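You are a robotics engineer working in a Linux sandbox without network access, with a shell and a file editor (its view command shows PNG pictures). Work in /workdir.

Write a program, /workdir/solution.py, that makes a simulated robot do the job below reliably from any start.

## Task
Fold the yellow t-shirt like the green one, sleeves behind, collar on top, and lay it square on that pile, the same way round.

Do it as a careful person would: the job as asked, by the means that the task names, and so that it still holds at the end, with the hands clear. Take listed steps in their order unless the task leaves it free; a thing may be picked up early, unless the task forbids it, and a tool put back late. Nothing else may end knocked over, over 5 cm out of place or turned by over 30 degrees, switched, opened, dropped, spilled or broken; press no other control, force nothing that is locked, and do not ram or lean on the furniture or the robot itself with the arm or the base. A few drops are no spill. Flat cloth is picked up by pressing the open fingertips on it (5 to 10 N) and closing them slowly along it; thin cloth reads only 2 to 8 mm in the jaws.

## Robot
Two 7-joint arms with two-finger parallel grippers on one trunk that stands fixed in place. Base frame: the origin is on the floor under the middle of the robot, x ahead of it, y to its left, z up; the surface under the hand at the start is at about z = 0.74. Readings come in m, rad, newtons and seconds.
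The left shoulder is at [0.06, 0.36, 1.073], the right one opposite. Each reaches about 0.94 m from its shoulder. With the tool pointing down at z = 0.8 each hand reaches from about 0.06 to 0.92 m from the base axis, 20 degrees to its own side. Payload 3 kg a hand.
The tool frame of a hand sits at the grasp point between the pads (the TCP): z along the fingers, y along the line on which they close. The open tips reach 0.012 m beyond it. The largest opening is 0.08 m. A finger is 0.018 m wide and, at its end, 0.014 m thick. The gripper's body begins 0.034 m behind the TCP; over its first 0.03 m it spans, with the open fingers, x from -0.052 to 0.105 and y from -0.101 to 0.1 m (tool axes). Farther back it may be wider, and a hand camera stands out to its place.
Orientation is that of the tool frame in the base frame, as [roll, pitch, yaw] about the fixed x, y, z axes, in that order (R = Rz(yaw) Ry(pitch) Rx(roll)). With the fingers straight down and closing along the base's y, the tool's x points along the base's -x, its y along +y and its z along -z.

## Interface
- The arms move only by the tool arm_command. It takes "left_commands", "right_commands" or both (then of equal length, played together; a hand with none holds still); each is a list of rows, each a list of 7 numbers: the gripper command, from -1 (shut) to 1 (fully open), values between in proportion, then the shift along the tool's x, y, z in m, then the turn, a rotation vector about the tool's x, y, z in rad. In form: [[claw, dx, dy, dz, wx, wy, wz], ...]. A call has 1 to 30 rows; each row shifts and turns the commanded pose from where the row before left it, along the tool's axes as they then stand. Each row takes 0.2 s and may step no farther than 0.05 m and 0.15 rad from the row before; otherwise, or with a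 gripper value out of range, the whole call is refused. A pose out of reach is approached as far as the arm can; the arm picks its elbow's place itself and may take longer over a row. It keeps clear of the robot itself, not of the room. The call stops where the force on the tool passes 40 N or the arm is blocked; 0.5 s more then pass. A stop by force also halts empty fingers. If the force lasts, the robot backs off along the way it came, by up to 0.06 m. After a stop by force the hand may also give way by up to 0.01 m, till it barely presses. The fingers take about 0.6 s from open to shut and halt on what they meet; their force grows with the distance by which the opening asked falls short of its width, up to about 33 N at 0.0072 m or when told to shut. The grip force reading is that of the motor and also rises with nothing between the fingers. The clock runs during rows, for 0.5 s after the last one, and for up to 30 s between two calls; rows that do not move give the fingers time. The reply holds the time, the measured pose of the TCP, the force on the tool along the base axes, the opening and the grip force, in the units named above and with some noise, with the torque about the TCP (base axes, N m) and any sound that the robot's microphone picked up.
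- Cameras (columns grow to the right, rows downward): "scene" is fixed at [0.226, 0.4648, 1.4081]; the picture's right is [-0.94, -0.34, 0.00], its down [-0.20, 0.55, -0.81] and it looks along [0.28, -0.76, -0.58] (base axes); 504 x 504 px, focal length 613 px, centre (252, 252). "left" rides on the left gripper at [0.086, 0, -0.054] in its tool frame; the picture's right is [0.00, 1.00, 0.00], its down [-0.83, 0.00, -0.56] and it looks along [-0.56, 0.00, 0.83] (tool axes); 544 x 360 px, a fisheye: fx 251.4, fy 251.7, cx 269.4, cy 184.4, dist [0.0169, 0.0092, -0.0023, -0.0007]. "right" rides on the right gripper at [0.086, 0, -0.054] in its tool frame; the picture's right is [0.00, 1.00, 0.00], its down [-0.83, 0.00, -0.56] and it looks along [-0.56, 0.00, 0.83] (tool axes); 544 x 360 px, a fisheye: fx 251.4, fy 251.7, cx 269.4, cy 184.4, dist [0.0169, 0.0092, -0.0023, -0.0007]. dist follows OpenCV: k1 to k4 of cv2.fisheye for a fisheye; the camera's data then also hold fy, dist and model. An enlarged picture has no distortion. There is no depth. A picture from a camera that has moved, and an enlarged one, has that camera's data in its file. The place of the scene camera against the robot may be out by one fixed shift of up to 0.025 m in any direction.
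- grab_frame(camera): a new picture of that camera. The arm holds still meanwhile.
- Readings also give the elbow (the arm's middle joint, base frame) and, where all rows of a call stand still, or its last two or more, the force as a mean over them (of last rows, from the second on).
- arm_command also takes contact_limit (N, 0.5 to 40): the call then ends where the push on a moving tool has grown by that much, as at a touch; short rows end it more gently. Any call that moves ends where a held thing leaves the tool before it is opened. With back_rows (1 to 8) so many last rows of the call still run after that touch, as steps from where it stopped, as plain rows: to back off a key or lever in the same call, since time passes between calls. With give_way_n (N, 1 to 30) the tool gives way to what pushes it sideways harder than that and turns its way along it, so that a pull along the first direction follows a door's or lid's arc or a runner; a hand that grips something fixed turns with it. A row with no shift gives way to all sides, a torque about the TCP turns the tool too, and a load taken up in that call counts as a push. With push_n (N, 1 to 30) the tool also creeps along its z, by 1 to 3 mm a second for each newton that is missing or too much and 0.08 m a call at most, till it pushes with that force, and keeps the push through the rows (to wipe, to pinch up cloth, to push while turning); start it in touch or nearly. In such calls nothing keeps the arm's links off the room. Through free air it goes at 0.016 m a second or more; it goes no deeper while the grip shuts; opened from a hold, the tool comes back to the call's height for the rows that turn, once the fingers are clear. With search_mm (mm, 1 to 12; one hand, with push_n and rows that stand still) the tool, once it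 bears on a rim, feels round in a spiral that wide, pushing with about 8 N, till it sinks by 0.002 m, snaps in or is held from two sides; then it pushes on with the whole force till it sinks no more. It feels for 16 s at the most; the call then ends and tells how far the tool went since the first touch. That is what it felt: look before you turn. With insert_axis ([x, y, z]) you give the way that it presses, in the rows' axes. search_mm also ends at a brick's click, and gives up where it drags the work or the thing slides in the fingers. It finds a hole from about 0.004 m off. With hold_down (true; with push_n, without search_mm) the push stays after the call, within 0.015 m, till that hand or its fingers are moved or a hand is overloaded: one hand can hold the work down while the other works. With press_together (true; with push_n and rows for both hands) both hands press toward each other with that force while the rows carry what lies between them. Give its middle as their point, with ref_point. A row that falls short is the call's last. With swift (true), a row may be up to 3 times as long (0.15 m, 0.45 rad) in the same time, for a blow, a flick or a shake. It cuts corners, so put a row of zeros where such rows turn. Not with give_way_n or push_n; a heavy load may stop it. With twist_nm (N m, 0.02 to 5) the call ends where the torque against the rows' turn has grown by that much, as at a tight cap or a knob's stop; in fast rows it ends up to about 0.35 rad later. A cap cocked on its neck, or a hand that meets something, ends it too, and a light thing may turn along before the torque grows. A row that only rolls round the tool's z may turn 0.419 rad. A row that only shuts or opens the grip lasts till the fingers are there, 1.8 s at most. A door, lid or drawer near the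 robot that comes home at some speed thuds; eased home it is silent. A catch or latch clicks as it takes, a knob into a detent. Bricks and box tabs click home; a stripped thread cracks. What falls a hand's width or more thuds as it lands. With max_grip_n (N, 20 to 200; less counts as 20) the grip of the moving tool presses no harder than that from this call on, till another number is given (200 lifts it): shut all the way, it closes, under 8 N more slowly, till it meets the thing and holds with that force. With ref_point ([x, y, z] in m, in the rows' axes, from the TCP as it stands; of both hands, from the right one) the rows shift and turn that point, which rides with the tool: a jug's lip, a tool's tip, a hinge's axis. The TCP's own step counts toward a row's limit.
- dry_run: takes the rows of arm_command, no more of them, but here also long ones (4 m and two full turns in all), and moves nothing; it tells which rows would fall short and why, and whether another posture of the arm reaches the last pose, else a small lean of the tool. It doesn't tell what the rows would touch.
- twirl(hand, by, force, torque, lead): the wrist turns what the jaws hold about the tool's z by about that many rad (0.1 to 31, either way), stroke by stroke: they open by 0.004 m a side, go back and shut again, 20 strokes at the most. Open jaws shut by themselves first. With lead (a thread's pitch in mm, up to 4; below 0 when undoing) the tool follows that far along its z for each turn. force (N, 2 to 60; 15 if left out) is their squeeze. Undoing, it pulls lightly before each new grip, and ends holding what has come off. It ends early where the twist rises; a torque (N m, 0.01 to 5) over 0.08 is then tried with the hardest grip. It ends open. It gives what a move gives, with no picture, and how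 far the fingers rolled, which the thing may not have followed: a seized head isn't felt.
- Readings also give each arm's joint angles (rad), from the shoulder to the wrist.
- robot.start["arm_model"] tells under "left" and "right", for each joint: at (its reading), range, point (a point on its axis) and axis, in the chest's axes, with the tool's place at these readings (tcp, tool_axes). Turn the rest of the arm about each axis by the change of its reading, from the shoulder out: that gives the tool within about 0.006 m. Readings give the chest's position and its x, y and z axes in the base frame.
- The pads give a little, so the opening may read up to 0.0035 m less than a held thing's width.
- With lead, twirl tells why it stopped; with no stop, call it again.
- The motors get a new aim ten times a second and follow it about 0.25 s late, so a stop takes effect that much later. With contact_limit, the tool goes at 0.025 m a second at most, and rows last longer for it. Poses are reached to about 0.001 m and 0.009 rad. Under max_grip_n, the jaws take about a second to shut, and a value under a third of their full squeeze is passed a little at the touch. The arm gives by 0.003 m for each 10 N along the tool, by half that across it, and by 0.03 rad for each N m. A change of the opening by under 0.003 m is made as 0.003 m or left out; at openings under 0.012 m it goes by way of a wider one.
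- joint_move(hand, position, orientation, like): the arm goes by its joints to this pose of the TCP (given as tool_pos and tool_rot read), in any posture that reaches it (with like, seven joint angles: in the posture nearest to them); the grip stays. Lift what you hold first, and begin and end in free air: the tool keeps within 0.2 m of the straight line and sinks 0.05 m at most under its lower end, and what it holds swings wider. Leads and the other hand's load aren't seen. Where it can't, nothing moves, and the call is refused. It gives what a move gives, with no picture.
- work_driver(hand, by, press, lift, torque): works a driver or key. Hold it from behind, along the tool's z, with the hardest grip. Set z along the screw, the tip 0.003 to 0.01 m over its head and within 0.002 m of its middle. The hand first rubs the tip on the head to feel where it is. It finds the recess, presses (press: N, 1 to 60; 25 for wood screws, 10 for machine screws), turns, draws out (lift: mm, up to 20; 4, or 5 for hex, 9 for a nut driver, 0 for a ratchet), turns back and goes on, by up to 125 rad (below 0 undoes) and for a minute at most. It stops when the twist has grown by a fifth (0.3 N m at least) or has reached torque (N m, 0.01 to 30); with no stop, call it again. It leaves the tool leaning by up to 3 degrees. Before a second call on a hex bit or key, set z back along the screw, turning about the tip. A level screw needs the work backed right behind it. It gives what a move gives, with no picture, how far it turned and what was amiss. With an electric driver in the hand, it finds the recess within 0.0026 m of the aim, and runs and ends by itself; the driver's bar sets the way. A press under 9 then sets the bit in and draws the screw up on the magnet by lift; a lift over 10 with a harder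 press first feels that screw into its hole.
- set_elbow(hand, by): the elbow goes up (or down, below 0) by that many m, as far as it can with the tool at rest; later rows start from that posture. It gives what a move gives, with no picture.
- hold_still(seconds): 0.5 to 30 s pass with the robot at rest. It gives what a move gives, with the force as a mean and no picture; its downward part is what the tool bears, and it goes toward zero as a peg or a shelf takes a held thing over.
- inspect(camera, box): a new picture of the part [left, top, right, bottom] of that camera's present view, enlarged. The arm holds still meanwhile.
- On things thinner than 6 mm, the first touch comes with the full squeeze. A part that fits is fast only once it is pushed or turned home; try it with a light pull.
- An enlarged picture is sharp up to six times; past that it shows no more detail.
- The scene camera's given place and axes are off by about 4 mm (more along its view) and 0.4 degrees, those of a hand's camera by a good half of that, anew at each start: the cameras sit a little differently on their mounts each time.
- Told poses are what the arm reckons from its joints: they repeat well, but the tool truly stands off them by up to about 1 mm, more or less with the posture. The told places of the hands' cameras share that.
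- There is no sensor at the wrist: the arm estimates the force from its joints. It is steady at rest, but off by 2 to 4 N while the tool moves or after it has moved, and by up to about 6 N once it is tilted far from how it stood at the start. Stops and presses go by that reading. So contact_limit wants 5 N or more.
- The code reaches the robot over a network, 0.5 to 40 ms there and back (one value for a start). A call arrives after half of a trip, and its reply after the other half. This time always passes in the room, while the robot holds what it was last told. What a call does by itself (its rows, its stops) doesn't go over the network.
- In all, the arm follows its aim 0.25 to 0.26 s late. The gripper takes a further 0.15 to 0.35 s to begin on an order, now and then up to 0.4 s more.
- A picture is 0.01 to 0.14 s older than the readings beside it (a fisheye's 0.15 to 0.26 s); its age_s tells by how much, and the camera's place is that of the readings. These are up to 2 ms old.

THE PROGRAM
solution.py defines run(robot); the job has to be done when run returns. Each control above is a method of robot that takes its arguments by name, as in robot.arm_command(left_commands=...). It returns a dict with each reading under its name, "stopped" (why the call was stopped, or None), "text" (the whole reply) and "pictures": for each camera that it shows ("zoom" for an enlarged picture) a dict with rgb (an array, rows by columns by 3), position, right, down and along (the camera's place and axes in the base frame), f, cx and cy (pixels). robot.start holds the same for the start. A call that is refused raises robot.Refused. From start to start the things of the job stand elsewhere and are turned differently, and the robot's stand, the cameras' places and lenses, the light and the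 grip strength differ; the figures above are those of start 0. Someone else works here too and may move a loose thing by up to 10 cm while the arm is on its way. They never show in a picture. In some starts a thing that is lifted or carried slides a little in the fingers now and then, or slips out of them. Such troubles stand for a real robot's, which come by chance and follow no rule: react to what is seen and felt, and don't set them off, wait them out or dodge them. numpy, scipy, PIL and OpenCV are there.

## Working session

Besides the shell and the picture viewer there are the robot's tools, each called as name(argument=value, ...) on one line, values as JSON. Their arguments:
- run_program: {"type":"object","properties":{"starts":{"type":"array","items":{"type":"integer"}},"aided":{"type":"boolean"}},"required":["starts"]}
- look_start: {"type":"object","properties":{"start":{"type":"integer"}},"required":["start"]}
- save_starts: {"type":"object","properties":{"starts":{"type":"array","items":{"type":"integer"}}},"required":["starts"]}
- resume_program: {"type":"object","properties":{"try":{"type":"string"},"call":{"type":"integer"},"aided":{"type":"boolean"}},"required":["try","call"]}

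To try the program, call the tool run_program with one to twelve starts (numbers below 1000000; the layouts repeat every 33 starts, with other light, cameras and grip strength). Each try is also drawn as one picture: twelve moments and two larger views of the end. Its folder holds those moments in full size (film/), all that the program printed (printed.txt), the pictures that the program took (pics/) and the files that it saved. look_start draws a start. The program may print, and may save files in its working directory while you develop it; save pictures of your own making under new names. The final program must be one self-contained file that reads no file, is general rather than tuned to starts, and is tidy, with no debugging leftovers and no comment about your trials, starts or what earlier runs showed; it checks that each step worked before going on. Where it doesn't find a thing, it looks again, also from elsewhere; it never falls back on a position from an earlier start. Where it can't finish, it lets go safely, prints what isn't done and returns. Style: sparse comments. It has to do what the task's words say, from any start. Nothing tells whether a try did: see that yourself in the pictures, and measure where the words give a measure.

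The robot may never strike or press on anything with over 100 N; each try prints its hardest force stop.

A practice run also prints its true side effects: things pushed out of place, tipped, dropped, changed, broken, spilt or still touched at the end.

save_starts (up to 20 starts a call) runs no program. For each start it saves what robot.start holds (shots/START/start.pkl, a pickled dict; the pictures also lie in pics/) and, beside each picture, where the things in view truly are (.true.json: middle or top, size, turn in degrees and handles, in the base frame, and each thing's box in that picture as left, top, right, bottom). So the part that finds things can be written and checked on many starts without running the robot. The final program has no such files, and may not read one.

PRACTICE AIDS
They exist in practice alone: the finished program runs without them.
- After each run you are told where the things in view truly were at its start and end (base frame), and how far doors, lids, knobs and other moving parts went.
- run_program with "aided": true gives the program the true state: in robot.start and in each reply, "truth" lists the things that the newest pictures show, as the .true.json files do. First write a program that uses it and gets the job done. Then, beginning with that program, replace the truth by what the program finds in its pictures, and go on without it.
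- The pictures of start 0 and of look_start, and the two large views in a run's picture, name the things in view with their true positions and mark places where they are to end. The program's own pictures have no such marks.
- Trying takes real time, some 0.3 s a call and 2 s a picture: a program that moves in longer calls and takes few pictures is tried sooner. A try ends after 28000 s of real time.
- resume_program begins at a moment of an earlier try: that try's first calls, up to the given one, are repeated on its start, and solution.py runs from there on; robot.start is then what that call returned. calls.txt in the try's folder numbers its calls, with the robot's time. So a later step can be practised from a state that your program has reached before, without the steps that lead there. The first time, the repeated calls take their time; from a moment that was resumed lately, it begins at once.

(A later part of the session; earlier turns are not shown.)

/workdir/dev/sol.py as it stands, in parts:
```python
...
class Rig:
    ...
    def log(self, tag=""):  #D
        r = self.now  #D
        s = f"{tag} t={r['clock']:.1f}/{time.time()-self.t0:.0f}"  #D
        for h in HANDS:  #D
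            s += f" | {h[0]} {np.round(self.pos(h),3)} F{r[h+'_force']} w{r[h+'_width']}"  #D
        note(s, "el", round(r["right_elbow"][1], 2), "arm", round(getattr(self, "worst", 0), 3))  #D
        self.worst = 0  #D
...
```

```bash
cd /workdir; cat > dev/ls.sh <<'E'
#!/bin/bash
r=$1; shift
for s in "$@"; do echo "=== $s"; grep -e shut -e TROUBLE -e '^fit' -e '^length' -e '^one [0-9]' -e '^strip [0-9]' -e '^packet' -e '^stroke' -e '^back' -e '!!' -e dry -e '^site [0-9]' runs/${r}_start$s/log.txt | sed -e 's/ F\[[^]]*\]//g' -e 's/ el .*//' -e 's/\[{.*//' -e 's/\[ /[/g; s/  */ /g' -e 's/bare.stray\( cm2\)\?/bs/' -e 's/ | r \[0.3[23]9\? -0.30\?1\? 1.1[45][^|]*//' | cut -c1-${W:-170}; done
E
chmod +x dev/ls.sh; dev/ls.sh 031 46 48 55 47
```

```text
=== 46
site 0.286 -0.582 0.416 [0.485, -0.398] [0.509, -0.167]
fit top 0.289 [0.584, -0.167] 170.315 hem -0.148 169.538 off [-0.261, 0.01] area 0.031 bs 1000.36 2.44 front False
 shut* t=20.9/191 | l [0.563 -0.126 0.758] w0.0034
length 0.271
 shut t=41.2/361 | l [0.409 0.112 0.756] w0.0047
length 0.393
 shut t=57.1/593 | l [0.479 0.353 0.773] w0.0047 | r [0.427 -0.023 0.755] w0.0039
fit top 0.803 [0.522, 0.021] 28.189 hem 0.333 -0.969 off [-0.222, -0.02] area 0.079 bs 601.08 0.0 front False
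 shut* t=81.0/896 | l [0.508 0.166 0.755] w0.0036 | r [0.638 -0.069 0.755] w0.0036
fit top 0.687 [0.862, 0.005] 169.15 hem 0.657 169.234 off [0.001, -0.002] area 0.142 bs 6.0 0.0 front True
 shut* t=105.3/1131 | l [0.456 0.002 0.755] w0.0034 | r [0.807 -0.067 0.756] w0.0036
one 0.583 [0.521, -0.094] 89.086 sides [0.08, 0.079, 0.078, 0.081, 0.085] bs 0.0 1.52
 shut* t=133.0/1309 | l [0.615 0.302 0.755] w0.0029 | r [0.614 -0.053 0.755] w0.0036
strip 0.769 [0.531, -0.093] 89.993 widths [0.175, 0.165, 0.167, 0.171, 0.169] bs 0.0 0.0
stroke [0.488, -0.501] [-0.021, 1.0] 0.09 -74.5
strip 0.784 [0.528, -0.093] 89.553 widths [0.173, 0.167, 0.169, 0.171, 0.169] bs 0.0 0.0
 shut* t=184.6/1585 | l [0.588 0.144 0.757] w0.0057 | r [0.476 0.146 0.759] w0.007
packet edges [[-0.002, 0.006], [-0.003, 0.004]] size [0.003, 0.001] bare/green 0.0 0.0 
stroke [0.459, -0.186] [0.13, -0.991] 0.088 -71.047
back [0.492, -0.382] home [0.486, -0.386] 
=== 48
site 0.328 -0.53 0.462 [0.502, -0.318] [0.586, -0.022]
fit top 0.216 [0.627, 0.037] -138.342 hem -0.196 -142.512 off [-0.268, -0.007] area 0.029 bs 1018.52 0.0 front False
 shut* t=16.8/109 | l [0.663 -0.069 0.76 ] w0.0075
length 0.214
 shut* t=40.0/324 | l [0.537 0.207 0.754] w0.0037
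length 0.42
 shut* t=54.7/518 | l [0.49 0.4 0.776] w0.0037 | r [0.485 -0.006 0.753] w0.0035
fit top 0.319 [0.401, 0.168] -10.115 hem 0.474 1.602 off [-0.113, 0.032] area 0.106 bs 371.92 53.28 front False
 shut* t=74.7/706 | l [0.723 0.329 0.756] w0.0045 | r [0.732 -0.041 0.756] w0.0047
fit top 0.262 [0.688, 0.147] -175.847 hem 0.507 158.287 off [-0.133, -0.039] area 0.104 bs 410.28 41.72 front True
 shut* t=107.5/1023 | l [0.344 -0.016 0.757] w0.0
fit top 0.295 [0.681, 0.124] -177.932 hem 0.498 158.64 off [-0.142, -0.053] area 0.102 bs 425.04 55.52 front False
 shut* t=119.4/1080 | l [0.711 0.18 0.761] w0.0 | r [0.331 -0.3 1.15 ] w0.0795
fit top 0.287 [0.681, 0.126] -177.695 hem 0.536 157.631 off [-0.142, -0.051] area 0.103 bs 416.96 51.68 front False
 shut* t=134.4/1158 | l [0.455 0.351 0.756] w0.0055
length 0.466
 shut* t=154.4/1340 | l [0.487 0.401 0.776] w0.0055 | r [0.507 -0.051 0.754] w0.0037
fit top 0.705 [0.535, 0.301] -47.361 hem 0.328 3.088 off [-0.192, 0.034] area 0.091 bs 465.48 1.92 front True
 shut* t=177.2/1578 | l [0.674 0.35 0.756] w0.004 | r [0.476 0.168 0.754] w0.0035
fit top 0.662 [0.828, 0.064] 147.469 hem 0.697 145.939 off [-0.002, 0.005] area 0.139 bs 25.36 0.0 front False
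 shut* t=202.1/1794 | l [0.547 0.396 0.754] w0.0037 | r [0.397 0.17 0.754] w0.0037
fit top 0.664 [0.386, 0.028] 23.561 hem 0.654 21.476 off [-0.001, -0.028] area 0.132 bs 92.0 5.8 front True
 shut* t=230.4/1965 | l [0.731 0.237 0.756] w0.004 | r [0.39 0.124 0.754] w0.0045
one 0.403 [0.52, -0.077] 89.354 sides [0.085, 0.088, 0.084, 0.085, 0.08] bs 41.32 11.44
 shut t=260.1/2165 | l [0.614 0.29 0.756] w0.0043 | r [0.61 -0.035 0.755] w0.004
strip 0.517 [0.511, -0.098] 86.95 widths [0.173, 0.179, 0.177, 0.173, 0.168] bs 12.76 0.0
stroke [0.513, -0.427] [-0.023, 1.0] 0.045 -97.284
strip 0.508 [0.515, -0.1] 86.623 widths [0.174, 0.179, 0.177, 0.171, 0.167] bs 11.96 0.0
 shut* t=305.7/2388 | l [0.588 0.134 0.758] w0.004 | r [0.474 0.141 0.756] w0.0088
strip 0.421 [0.512, -0.107] 86.009 widths [0.173, 0.181, 0.171, 0.181, 0.171] bs 32.92 0.0
TROUBLE the side folds are untidy
fit top 0.277 [0.63, 0.148] 167.749 hem 0.315 175.74 off [-0.256, 0.077] area 0.068 bs 757.92 73.24 front False
 shut* t=325.0/2498 | l [0.446 -0.036 0.756] w0.0037
length 0.4
 shut* t=343.7/2626 | l [0.466 0.018 0.754] w0.003
length 0.415
 shut t=358.2/2763 | l [0.488 0.4 0.775] w0.003 | r [0.463 0.002 0.758] w0.0045
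fit top 0.251 [0.565, 0.298] -38.124 hem 0.17 3.797 off [-0.23, 0.016] area 0.063 bs 747.16 30.4 front False
 shut* t=386.7/2904 | l [0.741 -0.046 0.758] w0.003
length 0.404
 shut t=407.1/3043 | l [0.541 0.014 0.755] w0.0035
length 0.407
 shut* t=423.2/3219 | l [0.488 0.4 0.776] w0.0032 | r [0.5 0.008 0.756] w0.005
=== 55
site 0.238 -0.58 0.412 [0.421, -0.385] [0.485, -0.145]
fit top 0.211 [0.549, -0.098] -155.284 hem -0.199 -161.131 off [-0.265, -0.012] area 0.028 bs 1025.12 0.0 front False
 shut* t=16.6/124 | l [0.55 -0.192 0.756] w0.0078
length 0.217
 shut* t=36.8/338 | l [0.556 0.161 0.754] w0.0034
length 0.414
 shut t=52.6/538 | l [0.478 0.349 0.772] w0.0034 | r [0.505 -0.048 0.756] w0.0039
fit top 0.331 [0.686, -0.043] 127.211 hem 0.474 97.976 off [-0.146, -0.073] area 0.107 bs 406.24 99.32 front False
 shut* t=78.2/746 | l [0.457 0.199 0.755] w0.0
fit top 0.345 [0.686, -0.044] 127.389 hem 0.688 -171.671 off [-0.205, 0.146] area 0.108 bs 398.56 101.76 front False
 shut* t=94.8/856 | l [0.467 -0.079 0.757] w0.0025
length 0.445
 shut* t=112.2/1077 | l [0.483 0.352 0.774] w0.0025 | r [0.564 -0.071 0.756] w0.005
fit top 0.397 [0.548, -0.044] 42.215 hem 0.323 2.072 off [-0.216, -0.042] area 0.08 bs 591.24 9.68 front False
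 shut* t=136.6/1269 | l [0.732 -0.142 0.754] w0.0045
length 0.396
 shut* t=157.9/1445 | l [0.569 -0.024 0.754] w0.0031
length 0.428
 shut* t=176.9/1699 | l [0.478 0.351 0.774] w0.0031 | r [0.458 -0.061 0.755] w0.0062
fit top 0.382 [0.509, 0.136] -25.299 hem 0.321 4.604 off [-0.173, 0.0] area 0.079 bs 593.04 15.56 front False
 shut* t=198.1/1878 | l [0.704 0.295 0.757] w0.0048
length 0.443
 shut* t=213.2/2007 | l [0.483 0.35 0.774] w0.0048 | r [0.559 -0.071 0.755] w0.0056
fit top 0.402 [0.554, -0.04] 40.634 hem 0.385 0.009 off [-0.222, -0.037] area 0.073 bs 631.72 6.6 front False
 shut* t=237.0/2211 | l [0.678 -0.123 0.759] w0.0048
length 0.326
 shut* t=255.7/2375 | l [0.492 0.038 0.755] w0.0042
length 0.415
 shut* t=270.0/2536 | l [0.478 0.351 0.772] w0.0042 | r [0.534 -0.048 0.754] w0.0036
fit top 0.731 [0.509, -0.041] 42.941 hem 0.365 -2.092 off [-0.204, -0.062] area 0.094 bs 443.64 4.64 front False
 shut* t=295.0/2735 | l [0.461 0.098 0.755] w0.0025 | r [0.644 -0.1 0.754] w0.0039
fit top 0.393 [0.821, 0.054] -159.737 hem 0.543 -169.555 off [-0.047, -0.072] area 0.123 bs 234.6 65.64 front True
 shut t=314.0/2838 | l [0.422 0.113 0.754] w0.0031 | r [0.478 -0.145 0.754] w0.0036
fit top 0.633 [0.733, -0.045] 141.706 hem 0.65 141.112 off [-0.015, -0.023] area 0.134 bs 75.24 5.52 front True
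 shut t=339.6/2950 | l [0.396 0.147 0.755] w0.0031 | r [0.652 -0.079 0.754] w0.0036
one 0.552 [0.524, -0.091] 88.264 sides [0.085, 0.081, 0.081, 0.083, 0.083] bs 0.0 1.32
 shut t=368.9/3131 | l [0.618 0.306 0.755] w0.0039 | r [0.614 -0.052 0.755] w0.0036
strip 0.662 [0.527, -0.094] 88.923 widths [0.171, 0.165, 0.173, 0.175, 0.175] bs 0.0 0.0
stroke [0.38, -0.481] [0.402, 0.915] 0.114 -105.131
strip 0.703 [0.533, -0.089] 89.213 widths [0.169, 0.167, 0.174, 0.175, 0.175] bs 0.0 0.0
 shut* t=417.8/3408 | l [0.593 0.147 0.759] w0.0073 | r [0.48 0.151 0.758] w0.0073
=== 47
site 0.432 -0.538 0.468 [0.721, -0.364] [0.588, -0.048]
fit top 0.26 [0.661, -0.045] 170.721 hem -0.18 167.242 off [-0.262, -0.01] area 0.029 bs 1010.64 0.0 front False
 shut* t=17.7/110 | l [0.637 -0.02 0.758] w0.0032
length 0.27
 shut* t=37.6/298 | l [0.532 0.147 0.755] w0.0037
length 0.437
 shut* t=53.2/482 | l [0.592 0.393 0.778] w0.0037 | r [0.565 -0.027 0.755] w0.0037
fit top 0.372 [0.683, -0.011] 51.235 hem -0.079 31.929 off [-0.213, -0.033] area 0.059 bs 766.64 25.96 front False
 shut* t=84.5/811 | l [0.817 0.331 0.758] w0.0065
length 0.456
 shut t=99.7/1036 | l [0.595 0.393 0.773] w0.0063 | r [0.569 -0.048 0.756] w0.0045
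fit top 0.451 [0.674, -0.019] 43.874 hem 0.347 5.843 off [-0.225, -0.023] area 0.072 bs 665.16 13.72 front False
 shut* t=130.0/1272 | l [0.724 -0.044 0.755] w0.0018
TROUBLE the cloth slipped out
fit top 0.444 [0.676, -0.02] 43.058 hem 0.343 5.921 off [-0.223, -0.023] area 0.074 bs 655.84 14.72 front False
 shut* t=163.7/1403 | l [0.845 0.009 0.76 ] w0.0
fit top 0.445 [0.677, -0.02] 43.641 hem 0.34 6.691 off [-0.222, -0.027] area 0.075 bs 645.56 15.32 front False
 shut* t=179.1/1470 | l [0.815 0.328 0.757] w0.0053
length 0.469
 shut* t=198.9/1743 | l [0.595 0.394 0.775] w0.005 | r [0.598 -0.062 0.754] w0.004
fit top 0.407 [0.669, -0.001] 41.924 hem 0.236 -1.529 off [-0.245, -0.016] area 0.061 bs 762.24 23.8 front False
 shut* t=218.6/1899 | l [0.786 -0.102 0.763] w0.003
length 0.468
 shut* t=235.2/2035 | l [0.59 0.392 0.777] w0.0027 | r [0.577 -0.061 0.753] w0.004
fit top 0.256 [0.661, 0.01] 26.685 hem -0.048 0.85 off [-0.261, 0.008] area 0.048 bs 899.8 40.96 front False
 shut* t=262.2/2270 | l [0.808 -0.072 0.76 ] w0.0025
length 0.428
 shut t=283.3/2430 | l [0.6 -0.023 0.757] w0.0075
length 0.338
 shut* t=307.6/2627 | l [0.632 0.068 0.755] w0.004
length 0.427
 shut* t=323.2/2771 | l [0.595 0.391 0.774] w0.004 | r [0.566 -0.021 0.754] w0.0047
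fit top 0.729 [0.619, -0.03] 46.088 hem 0.341 1.504 off [-0.209, -0.038] area 0.083 bs 519.52 1.28 front False
 shut* t=346.3/2912 | l [0.565 0.108 0.755] w0.004 | r [0.76 -0.078 0.755] w0.004
fit top 0.776 [0.917, 0.063] -177.475 hem 0.695 -177.782 off [-0.003, -0.016] area 0.138 bs 20.8 0.0 front True
 shut* t=375.5/3124 | l [0.496 0.192 0.755] w0.0037 | r [0.503 -0.075 0.754] w0.0035
fit top 0.664 [0.642, -0.109] 101.769 hem 0.699 102.012 off [-0.003, -0.013] area 0.138 bs 38.52 0.0 front True
 shut* t=408.3/3382 | l [0.495 0.262 0.755] w0.004 | r [0.55 -0.085 0.754] w0.0037
```

```bash
cd /workdir; dev/ls.sh 031 59 61 64 65
```

```text
=== 59
site 0.292 -0.63 0.36 [0.463, -0.454] [0.459, -0.205]
fit top 0.162 [0.525, -0.17] -169.163 hem -0.223 -174.555 off [-0.265, -0.009] area 0.027 bs 1026.08 0.0 front False
 shut* t=19.6/128 | l [0.508 -0.251 0.763] w0.0047
length 0.236
 shut t=43.0/404 | l [0.456 0.07 0.756] w0.0079
 !! [array([0.48 , -0.258, 1.25 ])] ['stopped in row 4 (left hand): the held thing left the tool; the commanded pose is now the measured one']
TROUBLE stopped in row 4 (left hand): the held thing left the tool; the commanded pose is now the measured one
fit top 0.431 [0.389, 0.201] -17.651 hem -0.034 -44.863 off [-0.231, -0.009] area 0.039 bs 915.48 0.0 front False
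 shut* t=67.9/517 | l [0.474 0.292 0.765] w0.0086
length 0.265
 shut* t=93.2/820 | l [0.477 0.039 0.754] w0.0032
length 0.444
 shut* t=108.4/1021 | l [0.482 0.29 0.773] w0.0031 | r [0.518 -0.14 0.754] w0.0033
fit top 0.247 [0.548, 0.102] -34.912 hem -0.053 -22.672 off [-0.165, -0.027] area 0.062 bs 765.36 16.76 front False
 shut* t=130.1/1198 | l [0.582 -0.163 0.756] w0.0035
length 0.396
 shut* t=154.9/1385 | l [0.405 -0.085 0.755] w0.0088
length 0.404
 shut* t=175.7/1625 | l [0.479 0.29 0.776] w0.0055 | r [0.599 -0.081 0.754] w0.004
fit top 0.666 [0.498, -0.098] 41.548 hem 0.342 -2.519 off [-0.204, -0.079] area 0.095 bs 409.04 1.28 front True
 shut* t=199.4/1861 | l [0.45 0.039 0.755] w0.0034 | r [0.631 -0.16 0.754] w0.0035
fit top 0.548 [0.823, -0.02] 177.029 hem 0.548 -179.87 off [-0.005, -0.017] area 0.128 bs 84.88 0.0 front False
 shut t=226.6/2049 | l [0.416 0.108 0.756] w0.0037 | r [0.41 -0.121 0.754] w0.0033
fit top 0.441 [0.429, -0.173] 43.646 hem 0.569 39.313 off [-0.011, -0.007] area 0.121 bs 132.0 0.0 front True
 shut* t=252.2/2233 | l [0.654 0.177 0.754] w0.0034 | r [0.815 -0.002 0.757] w0.0037
fit top 0.538 [0.432, -0.167] 43.926 hem 0.558 39.702 off [-0.033, -0.002] area 0.121 bs 122.68 0.0 front True
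 shut* t=277.1/2404 | l [0.638 0.191 0.754] w0.0044 | r [0.815 -0.002 0.757] w0.0036
fit top 0.583 [0.461, -0.197] 54.147 hem 0.599 51.022 off [-0.041, -0.024] area 0.122 bs 147.48 0.24 front True
 shut t=306.5/2593 | l [0.395 -0.093 0.754] w0.004 | r [0.59 -0.215 0.755] w0.0039
fit top 0.511 [0.815, -0.005] 178.08 hem 0.56 -173.653 off [-0.016, 0.03] area 0.124 bs 139.36 7.4 front False
 shut t=332.0/2765 | l [0.404 0.099 0.754] w0.0043 | r [0.426 -0.157 0.755] w0.0035
fit top 0.54 [0.447, -0.207] 53.139 hem 0.574 48.424 off [-0.01, -0.041] area 0.126 bs 119.28 5.12 front True
 shut* t=360.7/2867 | l [0.826 -0.001 0.757] w0.0031
length 0.473
 shut t=375.9/3002 | l [0.481 0.292 0.776] w0.003 | r [0.419 -0.163 0.756] w0.0036
fit top 0.373 [0.531, -0.117] 34.99 hem 0.323 1.714 off [-0.214, -0.043] area 0.081 bs 598.68 33.84 front False
 shut* t=405.0/3241 | l [0.704 0.216 0.755] w0.0036
length 0.482
=== 61
site 0.382 -0.532 0.462 [0.618, -0.338] [0.619, -0.057]
fit top 0.24 [0.691, -0.05] 176.016 hem -0.192 166.239 off [-0.264, -0.018] area 0.029 bs 1009.48 0.0 front False
 shut* t=17.7/112 | l [0.662 -0.078 0.762] w0.0034
length 0.243
 shut* t=42.9/344 | l [0.512 0.174 0.754] w0.0034
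length 0.434
 shut* t=60.5/560 | l [0.543 0.4 0.774] w0.0034 | r [0.495 -0.016 0.754] w0.0042
fit top 0.704 [0.573, 0.002] 45.697 hem 0.286 0.751 off [-0.19, -0.029] area 0.086 bs 487.68 0.64 front True
 shut* t=83.3/817 | l [0.517 0.138 0.755] w0.003 | r [0.717 -0.042 0.754] w0.0038
fit top 0.363 [0.856, 0.008] 161.536 hem 0.571 171.81 off [-0.013, 0.013] area 0.128 bs 103.88 2.64 front False
 shut* t=111.7/1113 | l [0.49 0.254 0.755] w0.0038 | r [0.449 -0.007 0.754] w0.0034
fit top 0.492 [0.421, 0.037] 13.373 hem 0.625 13.222 off [-0.01, 0.005] area 0.126 bs 76.56 0.0 front True
 shut* t=138.2/1283 | l [0.856 0.015 0.758] w0.0
fit top 0.53 [0.43, 0.033] 13.351 hem 0.632 14.166 off [-0.009, 0.006] area 0.126 bs 74.76 0.0 front True
 shut* t=160.5/1426 | l [0.46 0.178 0.755] w0.0034 | r [0.556 -0.075 0.754] w0.0042
fit top 0.187 [0.812, 0.066] -175.152 hem 0.422 -178.115 off [-0.076, -0.075] area 0.11 bs 417.28 120.84 front False
 shut* t=183.4/1656 | l [0.501 0.242 0.755] w0.0042 | r [0.477 -0.027 0.754] w0.0042
fit top 0.364 [0.418, 0.061] 11.106 hem 0.569 13.715 off [-0.009, -0.01] area 0.119 bs 121.56 0.0 front True
 shut* t=205.7/1803 | l [0.848 0.014 0.765] w0.0
fit top 0.368 [0.422, 0.07] 7.625 hem 0.562 13.292 off [-0.012, 0.002] area 0.118 bs 147.12 0.0 front False
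 shut* t=223.7/1887 | l [0.511 0.258 0.754] w0.0057
length 0.45
 shut* t=239.5/2021 | l [0.541 0.4 0.771] w0.0053 | r [0.479 -0.032 0.754] w0.0038
fit top 0.328 [0.518, 0.254] -29.955 hem 0.596 0.644 off [-0.152, 0.043] area 0.099 bs 433.84 20.08 front False
 shut* t=263.8/2216 | l [0.5 0.014 0.755] w0.0004
fit top 0.303 [0.691, 0.318] -102.715 hem 0.527 -94.162 off [-0.111, 0.023] area 0.098 bs 404.84 32.32 front False
 shut* t=289.5/2344 | l [0.795 -0.09 0.759] w0.0027
length 0.49
 shut* t=310.0/2539 | l [0.544 0.398 0.774] w0.0015 | r [0.488 -0.073 0.754] w0.003
fit top 0.718 [0.562, 0.26] -44.246 hem 0.338 -99.643 off [-0.185, -0.153] area 0.101 bs 348.36 3.56 front False
 shut* t=333.8/2715 | l [0.698 0.316 0.756] w0.003 | r [0.511 0.123 0.754] w0.0023
fit top 0.722 [0.874, 0.071] 169.858 hem 0.679 169.206 off [-0.009, 0.003] area 0.132 bs 51.12 0.0 front True
 shut* t=359.0/2860 | l [0.476 0.056 0.756] w0.0038 | r [0.822 -0.004 0.756] w0.0038
one 0.484 [0.523, 0.004] 89.407 sides [0.083, 0.08, 0.077, 0.077, 0.08] bs 3.8 2.08
 shut* t=387.5/3011 | l [0.615 0.399 0.755] w0.0027 | r [0.609 0.045 0.754] w0.0034
 shut t=400.1/3137 | l [0.614 0.384 0.755] w0.0042 | r [0.609 0.045 0.754] w0.0034
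strip 0.64 [0.52, 0.01] 88.313 widths [0.169, 0.165, 0.163, 0.163, 0.168] bs 0.0 0.0
stroke [0.613, -0.454] [-0.011, 1.0] 0.12 -112.261
stroke [0.616, -0.334] [0.024, 1.0] 0.03 -108.541
=== 64
site 0.28 -0.622 0.362 [0.567, -0.424] [0.506, -0.142]
fit top 0.25 [0.587, -0.132] -179.351 hem -0.169 178.551 off [-0.259, -0.0] area 0.03 bs 1006.76 0.0 front False
 shut* t=16.1/149 | l [0.556 -0.201 0.76 ] w0.0042
length 0.256
 shut* t=39.6/367 | l [0.461 0.057 0.753] w0.003
length 0.447
 shut t=60.6/624 | l [0.479 0.3 0.775] w0.003 | r [0.502 -0.131 0.756] w0.0036
fit top 0.274 [0.558, 0.108] -17.769 hem -0.086 3.36 off [-0.255, -0.029] area 0.06 bs 826.16 49.16 front False
 shut* t=86.8/887 | l [0.726 0.277 0.755] w0.0028
length 0.473
 shut* t=102.1/1069 | l [0.479 0.301 0.776] w0.0028 | r [0.496 -0.159 0.753] w0.0108
fit top 0.235 [0.548, 0.104] -19.484 hem -0.133 -0.054 off [-0.255, -0.024] area 0.058 bs 838.12 38.88 front False
 shut* t=126.0/1241 | l [0.612 -0.128 0.758] w0.006
length 0.398
 shut* t=145.8/1411 | l [0.493 -0.084 0.754] w0.0032
length 0.421
 shut t=160.6/1597 | l [0.481 0.3 0.775] w0.0032 | r [0.539 -0.104 0.755] w0.0038
fit top 0.76 [0.49, -0.087] 44.551 hem 0.292 -1.577 off [-0.221, -0.089] area 0.097 bs 393.76 0.0 front True
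 shut* t=184.9/1862 | l [0.437 0.05 0.754] w0.0036 | r [0.629 -0.14 0.755] w0.003
fit top 0.628 [0.823, -0.011] 177.862 hem 0.544 177.107 off [-0.0, -0.018] area 0.138 bs 33.24 0.2 front False
 shut t=204.5/1970 | l [0.43 0.134 0.754] w0.005 | r [0.399 -0.112 0.755] w0.0026
fit top 0.543 [0.395, -0.06] 24.451 hem 0.567 30.938 off [-0.027, 0.004] area 0.12 bs 137.4 0.0 front True
 shut t=229.7/2170 | l [0.676 0.214 0.756] w0.0048 | r [0.822 -0.015 0.759] w0.0032
fit top 0.753 [0.406, -0.05] 25.154 hem 0.556 30.709 off [-0.049, 0.011] area 0.123 bs 137.08 0.32 front True
 shut* t=258.7/2385 | l [0.401 0.074 0.754] w0.0036 | r [0.501 -0.133 0.756] w0.0036
fit top 0.615 [0.819, -0.004] -177.858 hem 0.435 177.92 off [-0.007, 0.0] area 0.126 bs 89.04 0.0 front False
 shut* t=284.0/2579 | l [0.414 0.116 0.754] w0.0042 | r [0.428 -0.143 0.757] w0.004
fit top 0.459 [0.427, -0.105] 36.743 hem 0.63 31.76 off [-0.026, -0.032] area 0.117 bs 184.16 2.08 front True
 shut* t=309.9/2763 | l [0.693 0.223 0.754] w0.0044 | r [0.829 -0.008 0.76 ] w0.0036
fit top 0.67 [0.407, -0.098] 33.457 hem 0.681 30.149 off [-0.004, -0.022] area 0.136 bs 39.6 1.08 front True
 shut t=339.1/2884 | l [0.706 0.173 0.754] w0.0036 | r [0.397 -0.003 0.755] w0.004
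one 0.637 [0.522, -0.082] 89.467 sides [0.085, 0.082, 0.082, 0.087, 0.083] bs 0.0 3.48
 shut t=365.8/3061 | l [0.606 0.317 0.755] w0.004 | r [0.612 -0.04 0.756] w0.0042
strip 0.756 [0.531, -0.083] 90.384 widths [0.173, 0.163, 0.164, 0.169, 0.169] bs 0.0 0.0
stroke [0.687, -0.502] [-0.818, 0.575] 0.113 -17.891
stroke [0.473, -0.494] [-0.014, 1.0] 0.03 -97.808
strip 0.709 [0.53, -0.083] 89.924 widths [0.171, 0.161, 0.165, 0.167, 0.169] bs 0.0 0.0
 shut t=429.3/3294 | l [0.588 0.154 0.758] w0.007 | r [0.475 0.156 0.759] w0.0068
=== 65
site 0.38 -0.632 0.362 [0.601, -0.474] [0.613, -0.218]
fit top 0.21 [0.68, -0.182] -171.389 hem -0.193 -179.335 off [-0.264, -0.018] area 0.029 bs 1013.4 0.0 front False
 shut* t=22.5/229 | l [0.657 -0.265 0.762] w0.0053 | r [0.33 -0.299 1.15 ] w0.08
length 0.288
 shut* t=43.5/421 | l [0.524 0.026 0.752] w0.0038
length 0.453
 shut* t=63.1/680 | l [0.54 0.302 0.778] w0.0038 | r [0.516 -0.136 0.755] w0.0042
fit top 0.731 [0.573, -0.082] 38.306 hem 0.35 0.627 off [-0.185, -0.025] area 0.094 bs 464.28 3.68 front True
 shut* t=86.9/977 | l [0.534 0.058 0.754] w0.0032 | r [0.702 -0.152 0.755] w0.0031
fit top 0.468 [0.837, -0.005] 176.769 hem 0.665 -179.998 off [-0.017, 0.008] area 0.132 bs 72.24 13.08 front False
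 shut t=110.9/1180 | l [0.432 0.143 0.754] w0.0034 | r [0.438 -0.119 0.755] w0.0046
fit top 0.71 [0.443, -0.098] 24.262 hem 0.613 22.223 off [-0.008, -0.019] area 0.133 bs 53.6 0.0 front True
 shut* t=135.8/1370 | l [0.776 0.121 0.754] w0.0044 | r [0.448 -0.004 0.755] w0.0037
one 0.529 [0.531, -0.089] 89.961 sides [0.086, 0.084, 0.084, 0.082, 0.087] bs 2.44 2.96
 shut* t=164.3/1596 | l [0.605 0.312 0.754] w0.0031 | r [0.622 -0.046 0.755] w0.0043
strip 0.503 [0.537, -0.099] 91.394 widths [0.168, 0.161, 0.163, 0.153, 0.149] bs 1.12 0.0
stroke [0.609, -0.568] [-0.134, 0.991] 0.106 -65.106
strip 0.494 [0.537, -0.099] 91.402 widths [0.167, 0.161, 0.161, 0.153, 0.15] bs 1.12 0.0
 shut* t=216.4/1908 | l [0.587 0.14 0.756] w0.0046 | r [0.475 0.138 0.758] w0.0066
strip 0.529 [0.532, -0.107] 90.727 widths [0.169, 0.165, 0.165, 0.157, 0.159] bs 14.56 0.0
 shut* t=236.7/2042 | l [0.586 0.13 0.756] w0.0048 | r [0.473 0.132 0.758] w0.007
strip 0.471 [0.527, -0.11] 89.753 widths [0.169, 0.163, 0.159, 0.161, 0.159] bs 23.2 0.0
TROUBLE the side folds are untidy
fit top 0.217 [0.621, 0.173] -168.349 hem 0.182 178.985 off [-0.25, 0.038] area 0.064 bs 782.92 45.12 front False
 shut* t=252.7/2138 | l [0.475 0.317 0.756] w0.0023
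length 0.439
 shut* t=268.7/2282 | l [0.539 0.302 0.777] w0.0023 | r [0.602 -0.121 0.755] w0.0032
fit top 0.724 [0.556, -0.062] 48.219 hem 0.181 85.071 off [-0.195, 0.127] area 0.105 bs 325.08 0.44 front True
 shut* t=292.8/2490 | l [0.493 0.069 0.754] w0.0038 | r [0.696 -0.108 0.754] w0.0042
fit top 0.257 [0.827, 0.063] 165.002 hem 0.61 169.758 off [-0.048, 0.031] area 0.128 bs 190.8 60.76 front False
 shut* t=317.0/2648 | l [0.485 0.265 0.754] w0.0032 | r [0.442 0.004 0.754] w0.0031
fit top 0.735 [0.431, 0.012] 14.043 hem 0.626 11.34 off [-0.006, -0.024] area 0.135 bs 38.12 0.16 front True
 shut* t=341.2/2805 | l [0.802 0.165 0.754] w0.0041 | r [0.451 0.115 0.755] w0.0038
one 0.594 [0.523, -0.089] 90.038 sides [0.083, 0.085, 0.087, 0.084, 0.082] bs 0.08 4.48
 shut* t=369.2/2928 | l [0.607 0.309 0.754] w0.0042 | r [0.616 -0.046 0.755] w0.0044
strip 0.678 [0.531, -0.091] 90.367 widths [0.171, 0.169, 0.173, 0.175, 0.169] bs 0.04 0.0
strip 0.678 [0.531, -0.091] 90.375 widths [0.171, 0.167, 0.171, 0.175, 0.168] bs 0.04 0.0
 shut* t=401.0/3116 | l [0.584 0.148 0.759] w0.0068 | r [0.47 0.148 0.758] w0.0065
```

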